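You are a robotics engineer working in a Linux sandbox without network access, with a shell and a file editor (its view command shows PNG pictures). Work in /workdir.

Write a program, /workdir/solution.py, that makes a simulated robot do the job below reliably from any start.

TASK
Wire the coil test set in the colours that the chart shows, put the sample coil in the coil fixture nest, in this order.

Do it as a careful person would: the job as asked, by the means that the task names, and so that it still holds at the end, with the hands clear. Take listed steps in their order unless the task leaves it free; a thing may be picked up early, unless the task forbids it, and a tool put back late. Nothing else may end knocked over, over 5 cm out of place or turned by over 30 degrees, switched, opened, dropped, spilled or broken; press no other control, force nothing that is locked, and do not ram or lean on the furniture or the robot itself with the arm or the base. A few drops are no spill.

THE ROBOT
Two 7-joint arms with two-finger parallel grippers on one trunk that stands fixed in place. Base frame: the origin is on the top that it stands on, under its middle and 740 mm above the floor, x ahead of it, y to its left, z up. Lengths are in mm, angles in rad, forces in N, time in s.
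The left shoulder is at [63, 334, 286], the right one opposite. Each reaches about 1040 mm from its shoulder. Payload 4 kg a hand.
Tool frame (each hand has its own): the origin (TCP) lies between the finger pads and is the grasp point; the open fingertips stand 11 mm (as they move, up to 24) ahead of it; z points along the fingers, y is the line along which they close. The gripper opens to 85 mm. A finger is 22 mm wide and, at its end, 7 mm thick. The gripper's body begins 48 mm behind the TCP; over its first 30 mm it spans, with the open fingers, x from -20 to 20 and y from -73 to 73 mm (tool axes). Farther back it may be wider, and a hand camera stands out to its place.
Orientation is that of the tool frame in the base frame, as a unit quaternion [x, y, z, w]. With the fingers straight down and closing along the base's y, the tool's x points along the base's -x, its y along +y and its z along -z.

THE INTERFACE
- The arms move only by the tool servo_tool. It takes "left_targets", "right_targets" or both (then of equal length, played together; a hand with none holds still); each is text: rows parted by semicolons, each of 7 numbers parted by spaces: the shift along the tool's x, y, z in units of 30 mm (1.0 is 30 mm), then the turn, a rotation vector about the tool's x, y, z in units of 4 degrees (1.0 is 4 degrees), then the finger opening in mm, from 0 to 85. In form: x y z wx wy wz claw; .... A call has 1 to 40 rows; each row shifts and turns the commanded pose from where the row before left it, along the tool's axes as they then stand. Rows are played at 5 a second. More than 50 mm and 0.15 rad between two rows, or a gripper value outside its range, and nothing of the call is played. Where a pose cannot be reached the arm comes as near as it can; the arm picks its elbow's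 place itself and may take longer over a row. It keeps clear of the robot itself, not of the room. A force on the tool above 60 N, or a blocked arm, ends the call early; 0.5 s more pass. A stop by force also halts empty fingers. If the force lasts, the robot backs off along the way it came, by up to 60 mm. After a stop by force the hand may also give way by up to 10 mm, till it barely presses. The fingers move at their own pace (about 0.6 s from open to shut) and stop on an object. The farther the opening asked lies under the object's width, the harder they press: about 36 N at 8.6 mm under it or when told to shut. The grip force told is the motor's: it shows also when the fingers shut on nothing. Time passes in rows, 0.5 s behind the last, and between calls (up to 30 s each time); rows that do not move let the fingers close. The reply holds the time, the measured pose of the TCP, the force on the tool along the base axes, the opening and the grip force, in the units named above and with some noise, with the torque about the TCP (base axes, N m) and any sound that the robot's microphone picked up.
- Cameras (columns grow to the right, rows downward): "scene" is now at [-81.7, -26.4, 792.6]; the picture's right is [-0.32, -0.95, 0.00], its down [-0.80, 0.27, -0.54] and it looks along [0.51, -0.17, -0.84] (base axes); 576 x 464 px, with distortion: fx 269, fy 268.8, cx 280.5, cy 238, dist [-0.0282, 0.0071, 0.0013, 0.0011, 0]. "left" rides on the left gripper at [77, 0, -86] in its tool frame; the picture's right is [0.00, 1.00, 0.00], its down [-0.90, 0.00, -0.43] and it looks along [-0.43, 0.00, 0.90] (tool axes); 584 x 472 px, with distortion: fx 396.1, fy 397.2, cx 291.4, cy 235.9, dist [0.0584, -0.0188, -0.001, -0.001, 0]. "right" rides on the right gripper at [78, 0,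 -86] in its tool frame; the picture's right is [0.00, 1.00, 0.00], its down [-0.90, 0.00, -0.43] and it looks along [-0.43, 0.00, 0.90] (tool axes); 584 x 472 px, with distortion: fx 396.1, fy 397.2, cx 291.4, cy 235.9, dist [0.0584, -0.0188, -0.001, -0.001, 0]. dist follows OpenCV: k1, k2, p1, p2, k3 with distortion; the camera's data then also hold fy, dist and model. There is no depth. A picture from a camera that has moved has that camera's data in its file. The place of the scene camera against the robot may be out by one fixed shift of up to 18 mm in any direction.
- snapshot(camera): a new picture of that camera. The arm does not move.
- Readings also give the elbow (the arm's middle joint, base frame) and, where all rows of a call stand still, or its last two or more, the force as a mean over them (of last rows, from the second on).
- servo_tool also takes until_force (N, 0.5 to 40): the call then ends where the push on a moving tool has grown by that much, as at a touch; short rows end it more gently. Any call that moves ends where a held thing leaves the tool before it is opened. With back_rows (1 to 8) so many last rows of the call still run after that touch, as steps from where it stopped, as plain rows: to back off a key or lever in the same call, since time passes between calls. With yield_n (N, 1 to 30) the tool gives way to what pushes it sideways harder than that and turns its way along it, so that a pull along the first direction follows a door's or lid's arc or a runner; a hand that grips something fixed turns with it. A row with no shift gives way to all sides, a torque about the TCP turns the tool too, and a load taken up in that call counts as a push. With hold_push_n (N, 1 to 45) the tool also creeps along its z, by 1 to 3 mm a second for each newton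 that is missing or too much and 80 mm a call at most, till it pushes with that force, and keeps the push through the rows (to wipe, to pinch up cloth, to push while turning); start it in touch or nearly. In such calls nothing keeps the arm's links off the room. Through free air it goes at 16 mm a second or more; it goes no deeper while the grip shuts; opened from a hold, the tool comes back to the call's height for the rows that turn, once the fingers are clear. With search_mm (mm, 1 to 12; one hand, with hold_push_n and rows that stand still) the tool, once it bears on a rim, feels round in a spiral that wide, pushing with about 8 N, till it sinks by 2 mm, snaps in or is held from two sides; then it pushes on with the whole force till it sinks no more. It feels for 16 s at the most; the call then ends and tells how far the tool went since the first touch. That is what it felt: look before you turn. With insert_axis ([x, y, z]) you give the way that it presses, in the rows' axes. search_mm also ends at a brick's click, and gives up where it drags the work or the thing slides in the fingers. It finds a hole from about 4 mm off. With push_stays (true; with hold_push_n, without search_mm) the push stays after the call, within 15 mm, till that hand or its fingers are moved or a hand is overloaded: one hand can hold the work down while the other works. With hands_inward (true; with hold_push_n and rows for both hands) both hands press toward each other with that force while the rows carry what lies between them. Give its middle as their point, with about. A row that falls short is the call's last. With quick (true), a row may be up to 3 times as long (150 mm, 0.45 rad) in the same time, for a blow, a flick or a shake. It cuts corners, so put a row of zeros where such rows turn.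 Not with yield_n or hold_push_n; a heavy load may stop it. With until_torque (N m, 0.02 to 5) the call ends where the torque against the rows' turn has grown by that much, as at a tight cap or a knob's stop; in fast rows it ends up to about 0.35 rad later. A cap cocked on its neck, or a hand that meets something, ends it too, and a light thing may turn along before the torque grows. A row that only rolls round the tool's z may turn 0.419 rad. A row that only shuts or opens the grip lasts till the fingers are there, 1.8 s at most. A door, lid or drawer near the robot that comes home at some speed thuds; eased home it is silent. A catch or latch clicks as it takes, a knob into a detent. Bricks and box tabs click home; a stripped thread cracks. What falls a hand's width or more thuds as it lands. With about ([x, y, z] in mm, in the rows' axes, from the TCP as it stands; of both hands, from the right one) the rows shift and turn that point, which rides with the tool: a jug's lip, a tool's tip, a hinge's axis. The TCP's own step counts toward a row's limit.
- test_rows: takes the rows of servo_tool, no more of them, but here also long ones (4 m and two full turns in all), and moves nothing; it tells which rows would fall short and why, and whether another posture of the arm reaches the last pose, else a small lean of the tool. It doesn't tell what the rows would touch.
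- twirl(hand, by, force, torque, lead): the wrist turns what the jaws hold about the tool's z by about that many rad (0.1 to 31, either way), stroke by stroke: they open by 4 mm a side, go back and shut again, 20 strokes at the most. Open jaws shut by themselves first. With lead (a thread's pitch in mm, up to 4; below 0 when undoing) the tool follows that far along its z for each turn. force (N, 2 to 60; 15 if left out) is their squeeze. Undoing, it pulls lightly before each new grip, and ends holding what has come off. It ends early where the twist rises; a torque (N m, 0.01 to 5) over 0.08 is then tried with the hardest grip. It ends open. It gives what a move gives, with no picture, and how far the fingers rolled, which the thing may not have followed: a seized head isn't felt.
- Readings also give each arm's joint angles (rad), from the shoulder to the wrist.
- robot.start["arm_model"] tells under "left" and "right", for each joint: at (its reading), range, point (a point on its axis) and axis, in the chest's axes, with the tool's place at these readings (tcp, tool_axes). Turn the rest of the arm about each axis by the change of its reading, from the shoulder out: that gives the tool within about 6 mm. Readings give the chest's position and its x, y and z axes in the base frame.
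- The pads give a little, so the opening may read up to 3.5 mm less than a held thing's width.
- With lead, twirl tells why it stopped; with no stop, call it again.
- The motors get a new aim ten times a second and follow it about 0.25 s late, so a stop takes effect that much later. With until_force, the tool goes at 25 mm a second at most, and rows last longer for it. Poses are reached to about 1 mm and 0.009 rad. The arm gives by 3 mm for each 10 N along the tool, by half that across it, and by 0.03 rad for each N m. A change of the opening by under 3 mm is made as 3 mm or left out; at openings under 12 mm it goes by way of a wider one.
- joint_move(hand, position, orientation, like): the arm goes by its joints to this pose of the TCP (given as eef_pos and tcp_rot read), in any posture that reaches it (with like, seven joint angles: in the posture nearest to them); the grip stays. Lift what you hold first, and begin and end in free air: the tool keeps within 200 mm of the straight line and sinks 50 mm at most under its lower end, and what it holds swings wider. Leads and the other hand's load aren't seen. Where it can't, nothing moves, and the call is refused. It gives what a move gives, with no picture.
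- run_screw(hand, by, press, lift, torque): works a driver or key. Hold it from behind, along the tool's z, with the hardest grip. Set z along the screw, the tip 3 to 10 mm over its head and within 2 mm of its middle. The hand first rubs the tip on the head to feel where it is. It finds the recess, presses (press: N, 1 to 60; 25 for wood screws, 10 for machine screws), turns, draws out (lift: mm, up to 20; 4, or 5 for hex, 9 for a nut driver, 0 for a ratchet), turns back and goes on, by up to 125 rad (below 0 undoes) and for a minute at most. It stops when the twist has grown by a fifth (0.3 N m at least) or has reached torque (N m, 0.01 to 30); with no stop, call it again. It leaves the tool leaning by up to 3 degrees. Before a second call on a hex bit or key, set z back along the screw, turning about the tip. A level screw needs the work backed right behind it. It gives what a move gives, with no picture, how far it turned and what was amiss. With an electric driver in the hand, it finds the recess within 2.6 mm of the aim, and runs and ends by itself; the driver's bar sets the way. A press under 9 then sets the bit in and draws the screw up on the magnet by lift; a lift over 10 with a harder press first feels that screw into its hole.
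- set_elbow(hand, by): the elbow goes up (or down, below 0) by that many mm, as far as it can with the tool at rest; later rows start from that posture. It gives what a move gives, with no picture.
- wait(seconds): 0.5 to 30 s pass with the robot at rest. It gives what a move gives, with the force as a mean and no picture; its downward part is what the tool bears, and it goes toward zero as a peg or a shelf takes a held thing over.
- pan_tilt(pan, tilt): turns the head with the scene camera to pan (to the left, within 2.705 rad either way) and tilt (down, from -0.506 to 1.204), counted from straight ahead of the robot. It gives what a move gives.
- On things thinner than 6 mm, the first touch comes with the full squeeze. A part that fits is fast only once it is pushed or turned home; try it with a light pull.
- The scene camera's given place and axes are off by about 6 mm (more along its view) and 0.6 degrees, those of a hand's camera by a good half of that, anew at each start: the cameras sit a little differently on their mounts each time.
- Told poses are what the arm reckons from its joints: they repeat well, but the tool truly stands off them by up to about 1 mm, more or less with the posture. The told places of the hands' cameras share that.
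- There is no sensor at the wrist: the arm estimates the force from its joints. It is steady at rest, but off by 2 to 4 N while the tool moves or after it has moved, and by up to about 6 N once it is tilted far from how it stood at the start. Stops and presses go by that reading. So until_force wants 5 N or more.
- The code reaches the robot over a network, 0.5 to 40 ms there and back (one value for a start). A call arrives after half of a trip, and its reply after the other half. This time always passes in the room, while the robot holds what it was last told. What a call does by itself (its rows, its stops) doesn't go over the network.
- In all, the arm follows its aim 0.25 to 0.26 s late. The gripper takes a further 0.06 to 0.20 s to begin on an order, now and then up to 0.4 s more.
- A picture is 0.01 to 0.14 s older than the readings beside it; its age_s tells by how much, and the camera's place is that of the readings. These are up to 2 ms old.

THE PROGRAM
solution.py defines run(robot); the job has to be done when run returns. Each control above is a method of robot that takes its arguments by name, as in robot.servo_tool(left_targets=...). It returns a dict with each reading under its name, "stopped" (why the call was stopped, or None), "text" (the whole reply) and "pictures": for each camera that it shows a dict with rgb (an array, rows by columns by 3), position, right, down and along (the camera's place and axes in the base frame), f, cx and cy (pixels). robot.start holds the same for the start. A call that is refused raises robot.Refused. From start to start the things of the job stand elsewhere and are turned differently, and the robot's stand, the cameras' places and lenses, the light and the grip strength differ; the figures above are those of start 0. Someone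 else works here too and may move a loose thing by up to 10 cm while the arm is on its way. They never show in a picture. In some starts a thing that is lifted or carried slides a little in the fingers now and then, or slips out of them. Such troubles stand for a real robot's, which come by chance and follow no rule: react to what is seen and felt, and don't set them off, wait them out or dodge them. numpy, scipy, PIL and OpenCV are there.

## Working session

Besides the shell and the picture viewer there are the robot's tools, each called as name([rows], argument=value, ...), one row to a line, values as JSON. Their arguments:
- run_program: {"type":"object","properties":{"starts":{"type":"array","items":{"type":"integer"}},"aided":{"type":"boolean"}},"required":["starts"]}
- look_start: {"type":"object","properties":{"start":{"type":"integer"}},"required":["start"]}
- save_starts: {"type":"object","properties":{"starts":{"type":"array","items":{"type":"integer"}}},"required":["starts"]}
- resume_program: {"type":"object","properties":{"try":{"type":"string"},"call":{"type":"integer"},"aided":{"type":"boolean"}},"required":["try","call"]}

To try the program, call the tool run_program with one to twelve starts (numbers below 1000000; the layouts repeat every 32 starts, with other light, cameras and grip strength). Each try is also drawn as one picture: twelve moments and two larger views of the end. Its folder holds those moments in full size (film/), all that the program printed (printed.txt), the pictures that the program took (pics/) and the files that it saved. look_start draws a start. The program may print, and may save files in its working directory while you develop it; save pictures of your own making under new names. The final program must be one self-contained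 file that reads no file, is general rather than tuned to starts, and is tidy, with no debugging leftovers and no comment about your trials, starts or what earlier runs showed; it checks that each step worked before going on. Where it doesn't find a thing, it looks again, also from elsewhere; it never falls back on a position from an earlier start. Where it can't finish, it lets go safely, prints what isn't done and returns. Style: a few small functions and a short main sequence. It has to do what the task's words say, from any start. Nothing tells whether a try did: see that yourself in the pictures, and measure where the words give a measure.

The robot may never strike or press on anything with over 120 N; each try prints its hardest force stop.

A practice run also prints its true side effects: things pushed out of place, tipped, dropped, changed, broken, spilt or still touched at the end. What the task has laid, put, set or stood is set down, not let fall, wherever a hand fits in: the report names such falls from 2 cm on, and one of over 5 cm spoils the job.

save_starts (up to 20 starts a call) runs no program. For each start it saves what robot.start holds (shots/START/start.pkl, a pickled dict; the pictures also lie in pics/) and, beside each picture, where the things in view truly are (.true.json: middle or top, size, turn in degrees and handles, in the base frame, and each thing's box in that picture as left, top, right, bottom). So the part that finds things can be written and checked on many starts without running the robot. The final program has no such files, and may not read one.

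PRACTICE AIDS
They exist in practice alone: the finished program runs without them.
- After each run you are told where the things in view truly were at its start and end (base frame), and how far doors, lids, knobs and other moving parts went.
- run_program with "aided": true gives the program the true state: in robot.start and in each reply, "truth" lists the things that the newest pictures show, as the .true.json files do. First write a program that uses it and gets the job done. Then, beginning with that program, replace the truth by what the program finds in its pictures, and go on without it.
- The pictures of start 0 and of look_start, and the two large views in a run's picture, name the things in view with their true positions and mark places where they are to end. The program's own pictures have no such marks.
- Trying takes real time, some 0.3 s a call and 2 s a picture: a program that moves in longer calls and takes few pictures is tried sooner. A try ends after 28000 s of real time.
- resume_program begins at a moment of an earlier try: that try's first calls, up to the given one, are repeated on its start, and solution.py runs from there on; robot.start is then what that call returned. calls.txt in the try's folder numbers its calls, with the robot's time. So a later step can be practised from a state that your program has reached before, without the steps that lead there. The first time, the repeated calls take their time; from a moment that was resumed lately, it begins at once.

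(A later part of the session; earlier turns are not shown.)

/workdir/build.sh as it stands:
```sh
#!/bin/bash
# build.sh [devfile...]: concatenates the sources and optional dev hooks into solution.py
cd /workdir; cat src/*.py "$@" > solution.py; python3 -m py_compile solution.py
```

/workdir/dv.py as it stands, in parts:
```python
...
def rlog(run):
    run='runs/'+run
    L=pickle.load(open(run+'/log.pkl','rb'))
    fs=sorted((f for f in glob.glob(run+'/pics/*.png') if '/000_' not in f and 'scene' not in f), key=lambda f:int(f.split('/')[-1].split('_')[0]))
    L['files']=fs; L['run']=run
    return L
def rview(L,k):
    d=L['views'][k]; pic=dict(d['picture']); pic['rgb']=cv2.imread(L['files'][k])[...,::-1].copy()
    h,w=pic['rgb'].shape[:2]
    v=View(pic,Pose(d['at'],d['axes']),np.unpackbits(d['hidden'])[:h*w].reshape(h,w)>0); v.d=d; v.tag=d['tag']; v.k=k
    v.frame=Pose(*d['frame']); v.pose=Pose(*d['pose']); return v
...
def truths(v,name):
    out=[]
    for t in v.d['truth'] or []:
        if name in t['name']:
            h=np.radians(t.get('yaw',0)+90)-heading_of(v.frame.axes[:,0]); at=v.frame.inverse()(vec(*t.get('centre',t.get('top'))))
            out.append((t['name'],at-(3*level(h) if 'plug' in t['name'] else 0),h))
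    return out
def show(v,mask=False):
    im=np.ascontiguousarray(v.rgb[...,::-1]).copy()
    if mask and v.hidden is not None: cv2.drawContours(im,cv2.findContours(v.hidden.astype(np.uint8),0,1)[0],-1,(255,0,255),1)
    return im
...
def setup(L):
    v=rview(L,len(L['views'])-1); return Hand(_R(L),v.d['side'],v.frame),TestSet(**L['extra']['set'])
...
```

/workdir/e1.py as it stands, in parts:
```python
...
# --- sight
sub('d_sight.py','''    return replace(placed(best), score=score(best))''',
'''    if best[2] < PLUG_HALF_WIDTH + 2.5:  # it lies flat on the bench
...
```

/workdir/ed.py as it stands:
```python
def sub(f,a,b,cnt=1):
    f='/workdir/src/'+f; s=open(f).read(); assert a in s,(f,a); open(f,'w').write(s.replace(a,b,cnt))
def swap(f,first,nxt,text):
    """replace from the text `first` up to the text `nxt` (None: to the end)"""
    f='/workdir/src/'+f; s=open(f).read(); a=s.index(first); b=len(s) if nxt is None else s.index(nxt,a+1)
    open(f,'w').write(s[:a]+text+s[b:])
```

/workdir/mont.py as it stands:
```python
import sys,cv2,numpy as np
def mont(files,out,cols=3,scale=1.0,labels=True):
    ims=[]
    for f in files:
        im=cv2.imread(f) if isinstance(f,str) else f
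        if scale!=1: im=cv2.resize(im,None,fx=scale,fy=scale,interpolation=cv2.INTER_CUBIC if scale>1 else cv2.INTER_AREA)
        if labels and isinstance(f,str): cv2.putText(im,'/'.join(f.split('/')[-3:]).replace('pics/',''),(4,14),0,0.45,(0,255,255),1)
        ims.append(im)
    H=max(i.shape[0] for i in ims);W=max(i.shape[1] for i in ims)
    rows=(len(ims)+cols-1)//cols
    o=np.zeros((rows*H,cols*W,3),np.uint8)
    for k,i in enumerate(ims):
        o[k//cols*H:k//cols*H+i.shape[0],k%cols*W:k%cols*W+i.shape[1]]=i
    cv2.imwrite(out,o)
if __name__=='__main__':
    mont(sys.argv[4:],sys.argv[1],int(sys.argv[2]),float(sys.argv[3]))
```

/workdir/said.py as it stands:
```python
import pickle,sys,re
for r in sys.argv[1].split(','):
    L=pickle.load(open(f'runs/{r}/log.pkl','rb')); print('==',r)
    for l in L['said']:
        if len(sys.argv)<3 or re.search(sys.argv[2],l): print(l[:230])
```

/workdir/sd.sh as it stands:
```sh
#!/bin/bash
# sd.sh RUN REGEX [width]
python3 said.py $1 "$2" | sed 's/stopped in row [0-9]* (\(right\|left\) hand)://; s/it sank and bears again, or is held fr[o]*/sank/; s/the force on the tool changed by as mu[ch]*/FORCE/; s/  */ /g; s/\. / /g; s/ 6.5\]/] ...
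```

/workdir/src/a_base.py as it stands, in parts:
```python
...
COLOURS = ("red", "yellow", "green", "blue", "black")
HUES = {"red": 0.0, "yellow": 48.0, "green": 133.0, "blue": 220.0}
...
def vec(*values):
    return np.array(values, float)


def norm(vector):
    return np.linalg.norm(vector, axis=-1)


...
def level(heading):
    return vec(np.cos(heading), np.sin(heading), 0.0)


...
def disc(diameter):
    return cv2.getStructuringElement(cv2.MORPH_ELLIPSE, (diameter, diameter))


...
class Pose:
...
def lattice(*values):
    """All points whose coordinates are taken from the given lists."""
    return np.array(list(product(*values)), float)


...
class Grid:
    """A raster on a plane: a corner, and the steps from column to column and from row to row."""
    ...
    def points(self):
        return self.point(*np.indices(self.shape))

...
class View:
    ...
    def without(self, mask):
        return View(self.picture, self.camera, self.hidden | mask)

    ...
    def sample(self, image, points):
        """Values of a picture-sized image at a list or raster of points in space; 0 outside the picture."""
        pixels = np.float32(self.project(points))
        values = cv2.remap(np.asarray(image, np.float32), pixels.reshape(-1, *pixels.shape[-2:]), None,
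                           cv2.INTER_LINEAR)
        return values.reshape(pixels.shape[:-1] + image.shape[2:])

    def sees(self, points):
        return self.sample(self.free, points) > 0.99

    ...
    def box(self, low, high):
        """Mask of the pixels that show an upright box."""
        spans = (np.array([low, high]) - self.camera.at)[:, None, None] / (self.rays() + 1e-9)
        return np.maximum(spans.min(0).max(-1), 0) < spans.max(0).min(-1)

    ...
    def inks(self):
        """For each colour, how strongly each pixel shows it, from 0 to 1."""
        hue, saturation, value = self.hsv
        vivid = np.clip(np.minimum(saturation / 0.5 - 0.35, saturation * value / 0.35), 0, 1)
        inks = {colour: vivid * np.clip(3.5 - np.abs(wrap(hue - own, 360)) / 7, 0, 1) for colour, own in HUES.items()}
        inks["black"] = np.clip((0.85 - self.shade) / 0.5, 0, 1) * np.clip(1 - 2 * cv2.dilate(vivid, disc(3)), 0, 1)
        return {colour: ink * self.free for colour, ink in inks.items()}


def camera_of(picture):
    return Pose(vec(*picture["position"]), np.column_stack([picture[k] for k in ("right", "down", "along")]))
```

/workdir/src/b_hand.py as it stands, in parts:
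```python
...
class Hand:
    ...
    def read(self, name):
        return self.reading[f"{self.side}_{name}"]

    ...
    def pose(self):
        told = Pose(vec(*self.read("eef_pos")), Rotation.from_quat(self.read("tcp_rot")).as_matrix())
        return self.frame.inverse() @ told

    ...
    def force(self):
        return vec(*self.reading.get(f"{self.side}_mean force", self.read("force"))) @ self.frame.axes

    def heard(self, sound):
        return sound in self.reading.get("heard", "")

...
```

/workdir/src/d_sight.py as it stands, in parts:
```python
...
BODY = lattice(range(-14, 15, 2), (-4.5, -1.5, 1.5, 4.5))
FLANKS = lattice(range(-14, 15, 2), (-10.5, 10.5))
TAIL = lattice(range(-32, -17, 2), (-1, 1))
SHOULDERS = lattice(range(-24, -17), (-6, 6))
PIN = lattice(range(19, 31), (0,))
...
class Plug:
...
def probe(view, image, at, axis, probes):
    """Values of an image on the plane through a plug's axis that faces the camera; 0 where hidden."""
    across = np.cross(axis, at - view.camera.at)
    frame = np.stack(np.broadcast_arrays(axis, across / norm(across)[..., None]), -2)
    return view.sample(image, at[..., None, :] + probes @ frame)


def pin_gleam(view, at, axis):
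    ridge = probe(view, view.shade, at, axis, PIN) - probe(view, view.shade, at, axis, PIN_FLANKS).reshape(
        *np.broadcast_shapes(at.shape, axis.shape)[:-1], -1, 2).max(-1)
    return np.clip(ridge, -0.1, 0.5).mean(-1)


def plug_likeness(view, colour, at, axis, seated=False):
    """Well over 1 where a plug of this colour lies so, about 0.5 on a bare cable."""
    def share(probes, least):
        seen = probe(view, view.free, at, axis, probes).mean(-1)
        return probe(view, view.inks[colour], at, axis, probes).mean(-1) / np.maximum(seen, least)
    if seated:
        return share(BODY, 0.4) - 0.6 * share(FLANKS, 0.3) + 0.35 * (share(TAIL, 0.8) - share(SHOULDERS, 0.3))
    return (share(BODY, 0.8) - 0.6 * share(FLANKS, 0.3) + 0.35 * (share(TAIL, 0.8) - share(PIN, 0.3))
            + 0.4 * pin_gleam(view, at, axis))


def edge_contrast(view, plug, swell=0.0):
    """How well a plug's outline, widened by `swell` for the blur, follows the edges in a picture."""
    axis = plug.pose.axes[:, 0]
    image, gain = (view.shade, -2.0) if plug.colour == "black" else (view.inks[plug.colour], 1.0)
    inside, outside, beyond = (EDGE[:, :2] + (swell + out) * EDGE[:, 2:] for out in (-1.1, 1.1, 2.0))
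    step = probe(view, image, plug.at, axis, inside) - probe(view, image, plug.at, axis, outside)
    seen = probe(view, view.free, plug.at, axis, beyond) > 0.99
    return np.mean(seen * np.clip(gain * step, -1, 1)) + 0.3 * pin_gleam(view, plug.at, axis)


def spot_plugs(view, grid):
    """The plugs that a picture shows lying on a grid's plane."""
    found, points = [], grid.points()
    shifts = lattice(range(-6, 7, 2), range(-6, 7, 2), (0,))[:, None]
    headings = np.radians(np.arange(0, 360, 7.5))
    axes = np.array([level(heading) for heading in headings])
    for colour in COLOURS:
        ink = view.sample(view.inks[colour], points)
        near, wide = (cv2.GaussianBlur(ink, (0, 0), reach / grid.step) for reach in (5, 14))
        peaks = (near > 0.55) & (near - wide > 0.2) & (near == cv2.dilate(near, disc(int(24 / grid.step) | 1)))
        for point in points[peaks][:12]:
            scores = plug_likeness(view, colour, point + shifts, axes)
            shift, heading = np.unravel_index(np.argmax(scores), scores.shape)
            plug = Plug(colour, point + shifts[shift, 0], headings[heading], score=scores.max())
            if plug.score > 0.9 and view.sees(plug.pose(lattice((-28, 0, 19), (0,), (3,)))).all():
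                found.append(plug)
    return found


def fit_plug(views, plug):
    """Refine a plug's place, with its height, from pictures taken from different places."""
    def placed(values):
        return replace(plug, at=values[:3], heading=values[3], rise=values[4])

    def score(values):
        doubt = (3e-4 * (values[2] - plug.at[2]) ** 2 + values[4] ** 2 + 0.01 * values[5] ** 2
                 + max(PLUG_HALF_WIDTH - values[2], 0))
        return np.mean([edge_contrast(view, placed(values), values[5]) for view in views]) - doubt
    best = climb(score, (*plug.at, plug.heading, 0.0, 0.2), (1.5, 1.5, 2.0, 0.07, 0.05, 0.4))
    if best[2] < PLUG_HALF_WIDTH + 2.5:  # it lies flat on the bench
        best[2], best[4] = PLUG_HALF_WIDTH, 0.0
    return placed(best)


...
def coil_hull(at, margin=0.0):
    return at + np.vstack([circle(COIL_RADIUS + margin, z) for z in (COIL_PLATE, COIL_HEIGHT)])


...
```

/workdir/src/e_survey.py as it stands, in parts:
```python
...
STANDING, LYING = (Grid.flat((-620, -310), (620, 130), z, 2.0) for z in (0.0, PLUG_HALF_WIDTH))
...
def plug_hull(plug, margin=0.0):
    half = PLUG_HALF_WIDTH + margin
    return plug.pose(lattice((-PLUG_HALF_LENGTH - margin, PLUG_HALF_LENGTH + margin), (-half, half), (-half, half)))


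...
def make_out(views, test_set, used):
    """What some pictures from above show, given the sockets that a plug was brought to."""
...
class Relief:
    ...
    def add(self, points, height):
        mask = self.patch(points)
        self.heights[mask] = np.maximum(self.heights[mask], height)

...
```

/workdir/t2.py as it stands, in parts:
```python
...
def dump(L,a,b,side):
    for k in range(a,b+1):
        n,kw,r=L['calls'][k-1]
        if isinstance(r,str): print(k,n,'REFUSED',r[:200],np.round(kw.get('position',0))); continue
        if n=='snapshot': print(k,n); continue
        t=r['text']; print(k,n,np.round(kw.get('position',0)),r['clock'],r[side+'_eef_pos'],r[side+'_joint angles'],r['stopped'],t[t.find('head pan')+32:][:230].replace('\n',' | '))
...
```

```bash
cd /workdir; cat > t5.py <<'E'
from dv import *
for s,a,b in ((39,418,432),(39,475,490),(38,424,440),(41,692,709),(51,524,541),(36,745,760)):
    L=rlog('015_start%d'%s); H,T=setup(L); row=[]
    for i in range(a,b):
        nm,kw,r=L['calls'][i]
        if not isinstance(r,dict) or nm!='servo_tool': continue
        H.reading=r
        if H.width<16: row.append('%.1f/%d%s'%(H.pose.at[1],-H.force[1],'*' if H.heard('snap') else ''))
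        g=H.read('grip_force')
    print(s,round(g),' '.join(row))
L=rlog('015_start39'); H,T=setup(L); last=None
for k in range(100,135):
    v=rview(L,k); t=[(a.round(1).tolist(),round(np.degrees(h))) for n,a,h in truths(v,'black plug') if a[0]<-300]
    if t and t!=last: print(k,v.tag,t, v.pose.at if v.tag=='held' else ''); last=t
ks=[101,105,106,114,115]
cv2.imwrite('v/a.png',np.hstack([show(rview(L,k)) for k in (101,114)]))
E
python3 t5.py;  ./sd.sh 015_start39 "press|search" 165 | tail -5
```

```text
39 0 -169.5/-1 -54.9/0 -33.2/5 -33.3/11 -31.9/17 -31.3/24 -31.2/32 -28.1/31 -24.5/29 -21.3/29* -21.8/1
39 38 -23.1/0 -23.1/8 -22.6/15 -22.1/21 -22.2/30 -18.5/27 -15.6/28 -13.9/31 -13.9/38 -13.6/44 -14.5/1
38 36 -26.7/0 -26.6/6 -26.6/11 -26.5/16 -23.1/17 -23.0/21 -22.9/26 -22.8/31 -20.7/33 -17.3/33 -14.3/32 -14.0/38 -13.9/43 -14.2/1
41 45 -26.8/-1 -26.8/2 -26.7/6 -26.7/11 -26.6/16 -23.9/17 -23.9/22 -23.9/26 -22.0/28 -19.3/31 -16.4/30 -14.3/31 -14.1/36 -14.0/39 -14.2/0
51 28 -26.3/0 -26.2/5 -26.2/8 -26.0/11 -26.0/16 -26.0/19 -25.9/23 -25.8/26 -19.7/24 -19.5/27 -15.2/27 -14.9/31 -15.0/35 -14.9/36 -15.0/37 -15.1/0
36 39 -23.1/0 -23.1/5 -22.9/12 -22.9/17 -22.9/24 -22.8/29 -19.7/28 -16.0/26 -15.9/32 -12.3/36 -11.7/38 -11.5/47 -11.6/0
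100 close [([-307.9, -183.7, 7.0], 49)] 
101 held [([-368.0, -35.5, 31.0], -89)] [-355.3  -54.9   48.9]
102 survey [([-367.1, -12.5, 30.0], -88)] 
111 survey [([-367.0, -12.4, 30.0], -89)] 
120 survey [([-366.2, -12.5, 30.0], -87)] 
130 survey [([-367.1, -12.5, 30.0], -88)] 
133 survey [([-367.0, -12.4, 30.0], 270)] 
v96 press True 4 [ 0.4 -0.3 -1.5] [ -0.4 -15.3 0.8] [t890 #396 w12.8 F[1, -16, 0] ]
v102 search [ 0.3 -3.6 -0.3] [0.1, 5.8, 0.4] [t954 #422 w12.8 F[-1, -2, -1] sank ]
v102 press True 7 [-0.3 8.3 -1.4] [ 0.1 -28.9 -0.1] [t969 #429 w12.8 F[-2, -30, 0] heard: snap]
v111 press False 9 [0.2 9.4 0.5] [ 5.5 -45.1 -0.6] [t1070 #489 w12.8 F[6, -45, -1] ]
v111 press False 13 [ 0.5 12.1 2 ] [ 0.7 -40 0.5] [t1106 #510 w12.8 F[1, -39, 0] ]
```

View /workdir/v/a.png

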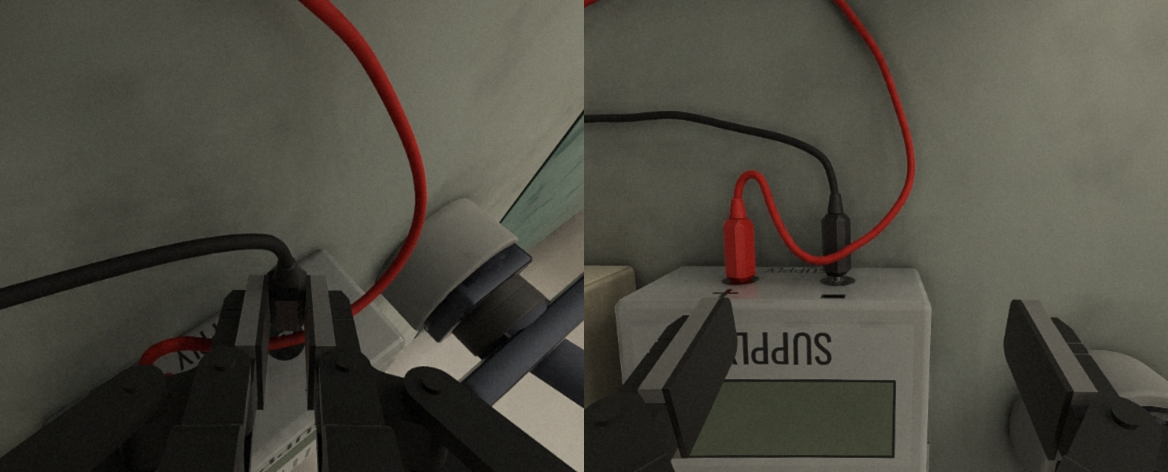

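```bash
cd /workdir; ./sd.sh 015_start47 "." 165 | sed 's/array(//g; s/\[t[0-9]* #/[#/; s/ | coil.*//' | grep -v -E "costs|press True|search .*sank|tugged True" | cut -c1-140 | awk 'NR>22' | head -40; cat > t5.py <<'E'
from dv import *
L=rlog('015_start47'); H,T=setup(L); last=None
for k in range(11,len(L['views'])):
    d=L['views'][k]
    class V: pass
    v=V(); v.d=d; v.frame=Pose(*d['frame'])
    t=[(a.round().astype(int).tolist()) for n,a,h in truths(v,'black plug')]
    if len(t)==2 and t!=last: print(k,d['tag'],t); last=t
E
python3 t5.py | head -20
```

```text
v38 raked True [ -40.1 -120.1 26.2] [#162 w0.0 F[3, 0, 2] ]
v41 survey loose blu(-426,-34) blu(72,-58) red(304,-166) red(-216,-246) bla(110,-208) bla(-390,-62) | in 3568
v41 job 9 blue[ 72 -58] h37 r0 s1.41 0.00 True
v43 grasp blue[ 72.2 -58.4] h38 r0 s1.45 cost 0.0 z27.2 open26 zaxis[ 14 11 -98] held[ 3.6 0 21.7] [#177 w85.3 F[-1, 0, 1] ]
v43 carried True [ 328.5 -128.7 192.1] [#183 w12.7 F[0, 1, 1] ]
v47 survey loose red(304,-166) red(-218,-246) blu(-136,-82) bla(108,-208) bla(-394,-62) | in 35689
v47 job 7 blue[-136 -82] h165 r0 s1.38 0.00 False
v49 grasp blue[-132.1 -82.2] h168 r0 s1.43 cost 0.0 z27.2 open26 zaxis[-17 3 -98] held[-3.6 -0 21.7] [#207 w85.3 F[-1, 1, 2] ]
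v49 carried True [-75.4 -84.8 88 ] [#215 w13.2 F[-3, -1, 3] ]
v53 survey loose red(-218,-246) red(304,-166) bla(-394,-62) bla(112,-210) | in 356789
v53 job 1 red[-218 -246] h180 r0 s1.39 0.97 True
v55 grasp red[-215.7 -244.6] h182 r0 s1.46 cost 2.2 z30.2 open34 zaxis[-16 -6 -98] held[ 0.8 0 23.9] [#238 w85.3 F[-2, 2, 1] ]
v55 carried True [-429.8 -116.1 252 ] [#246 w13.2 F[-3, 0, 0] ]
v59 survey loose red(18,-192) bla(102,-228) bla(-390,-62) | in 1356789
v59 job 2 red[ 18 -192] h352 r0 s1.41 0.67 False
v61 grasp red[ 17.9 -192.4 9.1] h351 r0 s1.53 cost 0.4 z29.5 open26 zaxis[ 0 0 -100] held[ 4 0 20.4] [#267 w85.3 F[-1, 0, 0] ]
v61 carried True [ -41.1 -165.1 88 ] [#275 w13.2 F[0, 1, 1] ]
v65 survey loose bla(-436,-42) bla(36,-242) | in 12356789
v65 job 0 black[-436 -42] h172 r0 s1.06 inf True
v65 tug black 105 [-436 -42 0.] ([-359 , -53.3, 26.8]), [-229.6, -147.5, 26.8]))
v75 survey loose bla(-284,-116) | in 12356789
v75 job 0 black[-284 -116] h165 r0 s1.06 5.23 True
v75 tug black 55 [-284 -116 0.] ([-237.6, -127.9, 26.8]), [-191.6, -166.5, 26.8]))
v85 survey loose bla(-252,-144) | in 12356789
v85 job 0 black[-252 -144] h172 r0 s1.22 2.79 True
v87 grasp black[-253 -144.2] h170 r0 s1.23 cost 2.4 z27.6 open34 zaxis[-17 -3 -98] held[-3.4 -0 22 ] [#359 w85.3 F[-2, 2, 1] ]
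v87 carried True [-356.6 -117.9 131.4] [#367 w13.2 F[1, 0, 0] ]
v98 survey loose | in 012356789
v98 job 4 None inf False
v98 tug black 82 [-141.4 -294.2 0 ] ([-196.9, -282.1, 24.5]), [-224.9, -124.5, 24.5]))
v108 survey loose | in 012356789
v108 job 4 None inf False
v108 tug black 87 [-162.5 -299.2 0 ] ([-213.6, -271.8, 26.8]), [-204.7, -152.2, 26.8]))
v118 survey loose | in 012356789
v118 job 4 None inf False
v118 tug black 89 [-153.5 -300.4 0 ] ([-199.8, -284.3, 24.5]), [-191.2, -164.6, 24.5]))
v128 survey loose | in 012356789
v128 job 4 None inf False
v128 tug black 85 [-145.4 -306.2 0 ] ([-184.9, -280 , 24.5]), [-191 , -160.1, 24.5]))
v138 survey loose | in 012356789
11 survey [[-379, -69, 7], [121, -201, 10]]
16 held [[-380, -68, 7], [121, -201, 10]]
22 held [[-380, -68, 7], [122, -206, 8]]
28 held [[-395, -63, 7], [109, -208, 9]]
29 survey [[-396, -62, 7], [107, -208, 9]]
35 survey [[-396, -62, 7], [108, -208, 9]]
38 survey [[-396, -62, 7], [107, -208, 9]]
43 held [[-396, -62, 7], [108, -208, 9]]
49 held [[-396, -62, 7], [109, -207, 9]]
55 held [[-396, -62, 7], [100, -229, 7]]
61 held [[-438, -42, 7], [39, -243, 7]]
62 survey [[-443, -41, 7], [37, -242, 7]]
65 survey [[-300, -117, 7], [-123, -331, -245]]
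66 survey [[-300, -117, 7], [-104, -303, -248]]
67 survey [[-300, -117, 7], [-115, -310, -248]]
75 survey [[-254, -144, 7], [-119, -307, -303]]
87 held [[-371, -40, 31], [-182, -315, -188]]
88 survey [[-371, -16, 30], [-195, -313, -171]]
98 survey [[-371, -16, 30], [-212, -313, -137]]
108 survey [[-371, -16, 30], [-202, -316, -139]]
```

```bash
cd /workdir; cat > stat.py <<'E'
from dv import *
import re
def surveys(L):
    for line in L['said']:
        m=re.match(r'v(\d+) survey loose(.*)\| in (\d*)',line)
        if m:
            e=int(m[1]); k=e-1
            prev=[int(re.match(r'v(\d+)',x)[1]) for x in L['said'] if int(re.match(r'v(\d+)',x)[1])<e]
            k=max(prev) if prev else 0
            while L['views'][k]['tag']!='survey' and k<e-1: k+=1
            yield k,e,[(c,float(x),float(y)) for c,x,y in re.findall(r'(\w+)\((-?\d+),(-?\d+)\)',m[2])],[int(c) for c in m[3]]
def true_plugs(L,a,b):
    out=[]
    for d in L['views'][a:b]:
        class V: pass
        v=V(); v.d=d; v.frame=Pose(*d['frame'])
        for n,at,h in truths(v,'plug'):
            if all(n!=m or norm(at-p)>12 for m,p,_ in out): out.append((n,at,h))
    return out
if __name__=='__main__':
  for run in sys.argv[1:]:
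    L=rlog(run); n=0
    for a,b,loose,used in surveys(L):
        tp=[t for t in true_plugs(L,a,b) if -5<t[1][2]<24 or t[1][1]<-45 and t[1][2]>0]; n+=1
        miss=[(t[0][:3],t[1].round().astype(int).tolist()) for t in tp if not any(t[0][:3]==c and np.hypot(x-t[1][0],y-t[1][1])<12 for c,x,y in loose)]
        false=[(c,x,y) for c,x,y in loose if not any(t[0][:3]==c and np.hypot(x-t[1][0],y-t[1][1])<12 for t in tp)]
        if miss or false: print(run[4:],a,b,'miss',miss,'false',false)
E
mv stat.py sstat.py; python3 sstat.py $(ls runs | grep 015_) | cut -c1-170
```

```text
start33 77 87 miss [('bla', [54, -253, 7])] false []
start34 24 29 miss [('bla', [-102, -168, 7])] false [('bla', 72.0, -210.0)]
start39 65 68 miss [('red', [10, -211, 7])] false [('red', -8.0, -206.0)]
start39 70 73 miss [('red', [10, -211, 7])] false [('red', -8.0, -206.0)]
start39 75 78 miss [('red', [10, -211, 7])] false [('red', -8.0, -206.0)]
start39 130 133 miss [] false [('bla', -370.0, -26.0)]
start41 29 32 miss [('bla', [-416, -145, 7])] false [('bla', -402.0, -144.0)]
start41 34 37 miss [('bla', [-416, -145, 7])] false [('bla', -402.0, -144.0)]
start41 67 70 miss [('bla', [-416, -145, 7])] false [('bla', -396.0, -142.0)]
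start41 81 84 miss [('bla', [-416, -145, 7])] false [('bla', -396.0, -140.0)]
start41 96 106 miss [('bla', [215, -51, 7])] false []
start41 109 119 miss [('bla', [64, -49, 7])] false []
start41 129 132 miss [('bla', [-136, -78, 7])] false [('bla', -146.0, -98.0)]
start41 134 137 miss [('bla', [-136, -78, 7])] false [('bla', -146.0, -98.0)]
start41 139 146 miss [('bla', [-136, -78, 7])] false [('bla', -386.0, -192.0)]
start41 148 158 miss [('bla', [-136, -78, 7])] false []
start43 44 54 miss [('blu', [-149, -30, 7])] false []
start47 65 75 miss [('bla', [-300, -117, 7])] false [('bla', -284.0, -116.0)]
start62 50 55 miss [('yel', [198, -78, 21])] false [('yel', 186.0, -82.0)]
```

```bash
cd /workdir; cat > t5.py <<'E'
from sstat import *
cases=[(33,77,(54,-253)),(34,24,(-102,-168)),(39,65,(10,-211)),(41,29,(-416,-145)),(41,96,(215,-51)),(41,109,(64,-49)),(41,129,(-136,-78)),(43,44,(-149,-30)),(47,65,(-300,-117)),(62,50,(198,-78)),(34,24,(72,-210)),(41,139,(-386,-192))]
ims=[]
for s,a,(x,y) in cases:
    L=rlog('015_start%d'%s)
    v=min((rview(L,k) for k in range(a,a+3)),key=lambda v:abs(v.camera.at[0]-x))
    g=Grid((x-53,y+40,6.5),(1/3,0,0),(0,-1/3,0),320,240)
    im=v.sample(v.rgb,g.points()); im=np.uint8(np.clip(im*150/np.median(im),0,255))[...,::-1].copy()
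    cv2.putText(im,'%d %d'%(s,a),(4,16),0,0.5,(255,255,255),1); ims.append(im)
cv2.imwrite('v/a.png',np.vstack([np.hstack(ims[i:i+4]) for i in (0,4,8)]))
E
python3 t5.py
```

```text
(no output)
```

View /workdir/v/a.png

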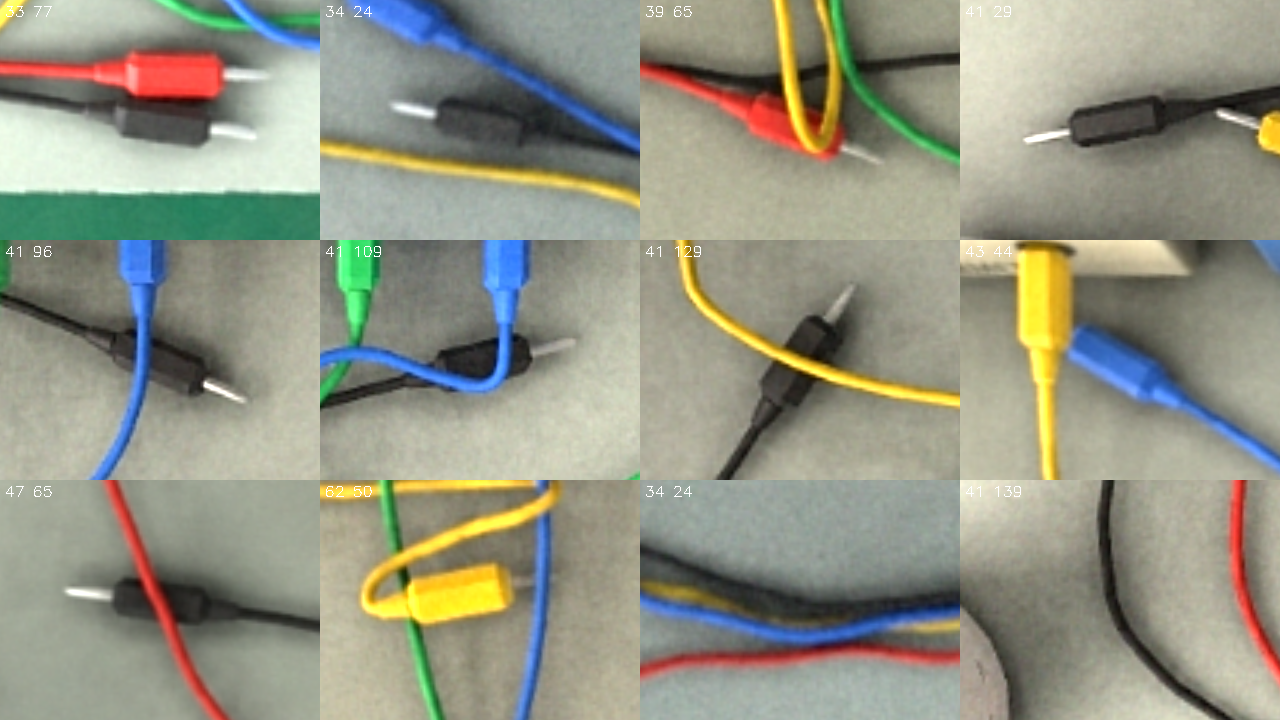

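```bash
cd /workdir; cat > ev.py <<'E'
from sstat import *
from multiprocessing import Pool
def one(run):
    L=rlog(run); H,T=setup(L); out=[]; seen=set()
    for a,b,loose,used in surveys(L):
        tp=true_plugs(L,a,b)
        key=tuple(sorted((n,round(p[0]/6),round(p[1]/6)) for n,p,h in tp))
        if key in seen: continue
        seen.add(key)
        used=[k for k in range(10) if any(abs(p[0]-T.sockets[k,0])<8 and p[2]>24 and p[1]>-40 for n,p,h in tp)]
        tp=[t for t in tp if -5<t[1][2]<24 or t[1][1]<-45 and t[1][2]>0]
        if not tp: continue
        s=make_out([rview(L,k) for k in range(a,min(b,a+5))],T,used)
        def err(p,t):
            return min(norm((p.at-t[1]-d*level(t[2]))[:2]) for d in (0,6))
        miss=[(t[0][:3],t[1].round().astype(int).tolist()) for t in tp if not any(t[0][:3]==p.colour[:3] and err(p,t)<7 for p in s.loose)]
        false=[(p.colour[:3],p.at[:2].astype(int).tolist(),round(float(p.score),2)) for p in s.loose if not any(t[0][:3]==p.colour[:3] and err(p,t)<7 for t in tp)]
        good=[(p.colour,float(p.score)) for p in s.loose if any(t[0][:3]==p.colour[:3] and err(p,t)<7 for t in tp)]
        out.append((run,a,miss,false,good))
    return out
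if __name__=='__main__':
    runs=[r.split('/')[1] for p in sys.argv[1:] for r in sorted(glob.glob('runs/%s*/log.pkl'%p))]
    R=[o for r in Pool(2).map(one,runs,1) for o in r]
    for run,a,miss,false,good in R:
        if miss or false: print(run[:3],run[9:],a,'miss',*miss,'false',*false)
    G=[g for o in R for g in o[4]]
    print(len(R),'surveys',len(G),'good',sum(len(o[2]) for o in R),'miss',sum(len(o[3]) for o in R),'false; black',np.percentile([s for c,s in G if c=='black'],(0,2,10,50))*10,'other',np.percentile([s for c,s in G if c!='black'],(0,2,10,50))*10)
E
cat > e4.py <<'E'
from ed import *
sub('a_base.py','''        inks["black"] = np.clip((0.85 - self.shade) / 0.5, 0, 1) * np.clip(1 - 2 * cv2.dilate(vivid, disc(3)), 0, 1)
        return {colour: ink * self.free for colour, ink in inks.items()}
''','''        inks["black"] = np.clip((0.85 - self.shade) / 0.5, 0, 1) * np.clip(1 - 2 * cv2.dilate(vivid, disc(3)), 0, 1)
        return {colour: ink * self.free for colour, ink in inks.items()}

    @cached_property
    def uncovered(self):
        """For each colour, how far each pixel is neither hidden nor taken by a thing of another colour."""
        others = {colour: sum(self.inks[other] for other in HUES if other != colour) for colour in COLOURS}
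        return {colour: self.free * np.clip(1 - 2 * cv2.dilate(ink, disc(3)), 0, 1) for colour, ink in others.items()}
''')
swap('d_sight.py','def plug_likeness(','def edge_contrast(','''def plug_likeness(view, colour, at, axis, seated=False):
    """Well over 1 where a plug of this colour lies so, about 0.5 on a bare cable."""
    def share(probes, least):
        seen = probe(view, view.uncovered[colour], at, axis, probes).mean(-1)
        return np.minimum(probe(view, view.inks[colour], at, axis, probes).mean(-1) / np.maximum(seen, least), 1)
    outline = -0.6 * share(FLANKS, 0.3) + 0.35 * (share(TAIL, 0.6) - share(SHOULDERS, 0.3))
    if seated:
        return share(BODY, 0.4) + outline
    return share(BODY, 0.55) + outline - 0.35 * share(PIN, 0.3) + 0.7 * pin_gleam(view, at, axis)


''')
swap('d_sight.py','def spot_plugs(','def fit_plug(','''def spot_plugs(view, grid):
    """The plugs that a picture shows lying on a grid's plane."""
    found, points = [], grid.points()
    shifts = lattice(range(-10, 11, 2), range(-10, 11, 2), (0,))[:, None]
    headings = np.radians(np.arange(0, 360, 7.5))
    axes = np.array([level(heading) for heading in headings])
    for colour in COLOURS:
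        ink, seen = (view.sample(image[colour], points) for image in (view.inks, view.uncovered))
        near, wide = (cv2.GaussianBlur(ink, (0, 0), reach) / np.maximum(cv2.GaussianBlur(seen, (0, 0), reach), 0.7)
                      for reach in (5 / grid.step, 14 / grid.step))
        peaks = (near > 0.55) & (near - wide > 0.18) & (near == cv2.dilate(near, disc(int(24 / grid.step) | 1)))
        for point in points[peaks][np.argsort(-near[peaks])[:10]]:
            scores = plug_likeness(view, colour, point + shifts, axes)
            shift, heading = np.unravel_index(np.argmax(scores), scores.shape)
            plug = Plug(colour, point + shifts[shift, 0], headings[heading], score=scores.max())
            if plug.score > 0.9 and view.sees(plug.pose(lattice((-20, 0, 16), (0,), (3,)))).all():
                found.append(plug)
    return found


''')
E
python3 e4.py; ./build.sh dev/log.py dev/run.py; time python3 ev.py 015 014 | cut -c1-150
```

```text
015 33 27 miss ('yel', [140, -220, 7]) false ('yel', [-122, -168], 1.4)
015 33 40 miss ('bla', [213, -248, 7]) false ('bla', [-112, -248], 1.15)
015 33 77 miss ('bla', [54, -253, 7]) false ('bla', [16, -242], 1.18)
015 34 11 miss ('bla', [291, -67, 7]) false ('bla', [-118, -88], 1.14)
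015 34 19 miss ('bla', [305, -65, 7]) false ('bla', [-66, -118], 1.19)
015 34 24 miss ('bla', [-102, -168, 7]) ('bla', [358, -40, 7]) false ('bla', [14, -196], 1.25) ('bla', [66, -212], 1.23)
015 34 32 miss ('bla', [-103, -168, 7]) false ('bla', [222, -180], 1.13)
015 34 40 miss ('bla', [-108, -167, 7]) false ('bla', [92, -192], 1.26)
015 34 97 miss ('bla', [-50, -187, 7]) false ('bla', [116, -230], 1.08)
015 35 29 miss ('bla', [-313, -201, 7]) false ('bla', [44, -214], 1.23)
015 35 35 miss ('bla', [210, -183, 7]) false ('bla', [34, -216], 1.21)
015 35 41 miss ('bla', [210, -183, 7]) false ('bla', [-138, -214], 1.17)
015 35 47 miss ('bla', [210, -183, 7]) false ('bla', [-20, -228], 1.17)
015 35 53 miss ('bla', [-303, -174, 7]) false ('bla', [-88, -230], 1.14)
015 36 11 miss ('red', [-441, -186, 7]) false
015 36 21 miss ('red', [-441, -186, 7]) false
015 36 31 miss ('red', [-439, -186, 7]) false
015 36 41 miss ('red', [-439, -186, 7]) false
015 36 48 miss ('red', [-439, -186, 7]) false
015 36 57 miss ('red', [-439, -186, 7]) false
015 36 67 miss ('red', [-439, -186, 7]) false ('red', [-102, -218], 1.34)
015 36 77 miss ('red', [-439, -186, 7]) false ('red', [-104, -218], 1.37)
015 36 87 miss ('bla', [-207, -27, 7]) ('red', [-439, -186, 7]) false ('bla', [-46, -78], 1.24)
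015 36 103 miss ('bla', [431, -65, 7]) ('red', [-439, -186, 7]) false ('bla', [52, -92], 1.27)
015 36 113 miss ('red', [-439, -186, 7]) false
015 36 123 miss ('red', [-439, -186, 7]) false
015 36 170 miss ('bla', [-433, -162, 8]) false
015 37 35 miss ('yel', [398, -91, 7]) false ('yel', [114, -220], 1.48)
015 37 38 miss ('bla', [312, -210, 7]) false ('bla', [114, -220], 1.25)
015 37 43 miss ('bla', [312, -211, 7]) ('yel', [45, -202, 7]) false ('yel', [96, -234], 1.48) ('bla', [-34, -210], 1.08)
015 38 17 miss ('red', [144, -247, 7]) false
015 38 30 miss ('red', [144, -248, 7]) false
015 38 43 miss ('red', [144, -248, 7]) false
015 38 56 miss ('red', [144, -248, 7]) false
015 38 75 miss ('bla', [267, -196, 7]) false ('bla', [-32, -248], 1.12)
015 39 23 miss ('bla', [212, -184, 7]) false ('bla', [72, -182], 1.26)
015 39 36 miss ('bla', [211, -187, 7]) false ('bla', [-204, -184], 1.15)
015 41 29 miss ('bla', [-416, -145, 7]) false ('bla', [-138, -92], 1.15)
015 41 37 miss ('bla', [-416, -145, 7]) false ('bla', [-138, -92], 1.13)
015 41 109 miss ('bla', [64, -49, 7]) false ('bla', [52, -48], 1.02)
015 41 129 miss ('bla', [-136, -78, 7]) false ('bla', [-226, -194], 1.17)
015 43 23 miss ('bla', [259, -187, 7]) false ('bla', [66, -216], 1.05)
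015 43 29 miss ('bla', [259, -187, 7]) false ('bla', [68, -216], 1.05)
015 43 35 miss ('bla', [258, -187, 7]) false ('bla', [-54, -218], 1.32)
015 43 38 miss ('bla', [258, -187, 7]) false ('bla', [-56, -218], 1.38)
015 43 44 miss ('bla', [258, -187, 7]) ('blu', [-149, -30, 7]) false ('bla', [-56, -218], 1.33)
015 43 54 miss ('bla', [-265, -192, 7]) ('bla', [258, -189, 7]) false ('bla', [176, -208], 1.33) ('bla', [-50, -214], 1.26)
015 43 60 miss ('bla', [257, -189, 7]) false ('bla', [168, -216], 1.21)
015 47 29 miss ('bla', [107, -208, 9]) false ('bla', [-62, -160], 1.15)
015 47 56 miss ('bla', [100, -229, 7]) false ('bla', [0, -196], 1.25)
015 62 32 miss ('red', [98, -23, 7]) false ('red', [92, -28], 1.26)
015 62 38 miss ('bla', [274, -224, 7]) false ('bla', [-222, -200], 1.12)
015 62 50 miss ('yel', [198, -78, 21]) false ('yel', [186, -82], 1.27)
014 0 11 miss ('bla', [171, -196, 7]) false ('bla', [-220, -204], 1.1)
014 0 23 miss ('bla', [171, -196, 7]) ('yel', [280, -136, 7]) false ('yel', [10, -122], 1.42) ('bla', [-202, -208], 1.07)
014 0 29 miss ('bla', [-357, -204, 7]) ('bla', [170, -213, 7]) false ('bla', [14, -214], 1.15) ('bla', [76, -216], 1.11)
014 0 35 miss ('bla', [-357, -204, 7]) ('bla', [170, -213, 7]) false ('bla', [-36, -210], 1.15) ('bla', [-216, -204], 1.11)
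014 0 41 miss ('bla', [-357, -204, 7]) ('bla', [170, -213, 7]) false ('bla', [76, -216], 1.13) ('bla', [-220, -204], 1.12)
014 0 47 miss ('bla', [-357, -204, 7]) ('bla', [170, -213, 7]) false ('bla', [76, -216], 1.14) ('bla', [-34, -210], 1.11)
014 0 53 miss ('bla', [-357, -204, 7]) false ('bla', [-200, -208], 1.19)
014 12 23 miss ('bla', [194, -226, 7]) false ('bla', [120, -232], 1.24)
014 12 29 miss ('bla', [194, -226, 7]) false ('bla', [108, -234], 1.28)
014 12 35 miss ('bla', [194, -226, 7]) false ('bla', [102, -236], 1.2)
014 12 41 miss ('bla', [195, -226, 7]) false ('bla', [150, -230], 1.12)
014 12 47 miss ('bla', [198, -226, 7]) false ('bla', [-162, -244], 1.16)
014 17 53 miss ('bla', [-286, -191, 7]) false ('bla', [10, -216], 1.09)
014 17 72 miss ('bla', [155, -188, 7]) false
014 2 11 miss ('bla', [301, -67, 7]) false ('bla', [-110, -90], 1.24)
014 2 19 miss ('bla', [318, -65, 7]) false ('bla', [-54, -118], 1.23)
014 25 17 miss ('bla', [180, -189, 7]) false ('bla', [12, -192], 1.11)
014 25 29 miss ('bla', [181, -189, 7]) false ('bla', [0, -202], 1.16)
014 25 40 miss ('red', [-246, -185, 7]) false ('red', [-136, -182], 1.37)
014 8 25 miss ('bla', [106, -188, 7]) false ('bla', [-194, -106], 0.96)
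014 8 59 miss ('bla', [102, -203, 7]) false ('bla', [86, -196], 1.02)
014 8 65 miss ('bla', [102, -203, 7]) false ('bla', [6, -164], 1.12)
014 8 71 miss ('bla', [102, -203, 7]) false ('bla', [6, -164], 1.09)
014 8 95 miss ('bla', [102, -203, 7]) false ('bla', [58, -182], 1.23)
014 8 101 miss ('bla', [102, -203, 7]) false ('bla', [8, -166], 1.09)
240 surveys 1145 good 89 miss 72 false; black [ 9.3  9.6 10.4 11.8] other [11.7 12.5 13.2 14.6]
real	6m37.230s
user	12m22.005s
sys	0m23.601s
```

```bash
cd /workdir; cat > feat.py <<'E'
from sstat import *
from multiprocessing import Pool
NAMES='body slice flank tail shoulder pin gleam wide'.split()
def feats(view,colour,at,axis):
    def share(probes, least):
        seen = probe(view, view.free, at, axis, probes).mean(-1)
        return probe(view, view.inks[colour], at, axis, probes).mean(-1) / np.maximum(seen, least)
    ink,unc=(probe(view,im[colour],at,axis,BODY) for im in (view.inks,view.uncovered))
    sh=ink.shape[:-1]+(15,4); ink=ink.reshape(sh).min(-1); unc=unc.reshape(sh).min(-1)
    sl=ink.sum(-1)/np.maximum(unc.sum(-1),6)
    return np.stack([share(BODY,0.8),np.minimum(sl,1),share(FLANKS,0.3),share(TAIL,0.8),share(SHOULDERS,0.3),share(PIN,0.3),pin_gleam(view,at,axis),ink.mean(-1)],-1)
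W=vec(0.6,0.5,-0.6,0.35,-0.2,-0.35,1.0,0)
def one(run):
    L=rlog(run); H,T=setup(L); out=[]; seen=set()
    for a,b,loose,used in surveys(L):
        tp=true_plugs(L,a,b)
        key=tuple(sorted((n,round(p[0]/6),round(p[1]/6)) for n,p,h in tp))
        if key in seen: continue
        seen.add(key)
        for k in range(a,a+3):
            v=rview(L,k); v=v.without(v.box(*T.cases))
            for n,p,h in tp:
                if p[2]>24: v=v.without(v.outline(plug_hull(Plug('',p*(1,0,1)-(0,16,0),np.pi/2),2)))
            for n,p,h in truths(v,'sample coil'): v=v.without(v.outline(coil_hull(p*(1,1,0),8)))
            pts=LYING.points()
            for c in COLOURS:
                ink,sn=(v.sample(im[c],pts) for im in (v.inks,v.uncovered))
                near,wide=(cv2.GaussianBlur(ink,(0,0),r)/np.maximum(cv2.GaussianBlur(sn,(0,0),r),0.7) for r in (2.5,7))
                pk=(near>0.55)&(near-wide>0.18)&(near==cv2.dilate(near,disc(13)))
                for point in pts[pk][np.argsort(-near[pk])[:10]]:
                    at,hd=point,0.
                    for sp,hs in ((np.arange(-12,13,4),np.radians(np.arange(0,360,15))),(np.arange(-3,4,1.5),np.radians(np.arange(-10,11,5)))):
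                        sh=lattice(sp,sp,(0,))[:,None]; ax=np.array([level(hd+x) for x in hs])
                        F=feats(v,c,at+sh,ax); S=F@W; i,j=np.unravel_index(S.argmax(),S.shape); at,hd=at+sh[i,0],hd+hs[j]
                    if not v.sees(Plug('',at,hd).pose(lattice((-20,0,16),(0,),(3,)))).all(): continue
                    e=[(min(norm((at-p-d*level(h))[:2]) for d in (0,6)),m) for m,(n,p,h) in enumerate(tp) if n.startswith(c) and p[2]<24] or [(99,-1)]
                    out.append(dict(run=run,a=a,k=k,c=c,at=at,hd=hd,f=F[i,j],err=min(e)[0],id=min(e)[1]))
    return out
if __name__=='__main__':
    runs=[r.split('/')[1] for p in sys.argv[1:] for r in sorted(glob.glob('runs/%s*/log.pkl'%p))]
    pickle.dump([o for r in Pool(2).map(one,runs,1) for o in r],open('/tmp/feat.pkl','wb'))
E
time python3 feat.py 015 014; cat > t5.py <<'E'
import pickle,numpy as np,collections
from scipy.optimize import minimize
np.set_printoptions(suppress=True,precision=2,linewidth=170)
D=pickle.load(open('/tmp/feat.pkl','rb'))
def report(w,name):
    for blk in (True,False):
        best=collections.defaultdict(lambda:-9); worst=collections.defaultdict(lambda:-9)
        for d in D:
            if (d['c']=='black')!=blk: continue
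            s=d['f']@w
            if d['err']<5: key=(d['run'],d['a'],d['id']); best[key]=max(best[key],s)
            elif d['err']>22: key=(d['run'],d['a'],d['c']); worst[key]=max(worst[key],s)
        print(name,'black' if blk else 'other',len(best),'true',np.percentile(list(best.values()),(0,1,3,10,50)),'false',len(worst),np.percentile(list(worst.values()),(50,90,97,99,100)))
report(np.array([1,0,-.6,.35,0,-.35,.4,0]),'old'); report(np.array([0.6,0.5,-0.6,0.35,-0.2,-0.35,1.0,0]),'W')
X=np.array([d['f'] for d in D if d['err']<5 or d['err']>22]); y=np.array([d['err']<5 for d in D if d['err']<5 or d['err']>22])*2-1
r=minimize(lambda p:np.logaddexp(0,-y*(X@p[:-1]+p[-1])).sum()+0.05*p[:-1]@p[:-1],np.zeros(9)).x
print(r); report(r[:-1]/-r[-1],'fit'); print(r[:-1]/-r[-1])
E
python3 t5.py
```

```text
multiprocessing.pool.RemoteTraceback: 
"""
Traceback (most recent call last):
  File "/workdir/feat.py", line 24, in one
    for n,p,h in truths(v,'sample coil'): v=v.without(v.outline(coil_hull(p*(1,1,0),8)))
                 ~~~~~~^^^^^^^^^^^^^^^^^
  File "/workdir/dv.py", line 20, in truths
    for t in v.d['truth'] or []:
             ^^^
AttributeError: 'View' object has no attribute 'd'
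"""

The above exception was the direct cause of the following exception:

Traceback (most recent call last):
  File "/workdir/feat.py", line 41, in <module>
    pickle.dump([o for r in Pool(2).map(one,runs,1) for o in r],open('/tmp/feat.pkl','wb'))
                            ~~~~~~~~~~~^^^^^^^^^^^^
AttributeError: 'View' object has no attribute 'd'

real	0m1.732s
user	0m2.794s
sys	0m0.226s
Traceback (most recent call last):
  File "/workdir/t5.py", line 4, in <module>
    D=pickle.load(open('/tmp/feat.pkl','rb'))
                  ~~~~^^^^^^^^^^^^^^^^^^^^^^
FileNotFoundError: [Errno 2] No such file or directory: '/tmp/feat.pkl'
```

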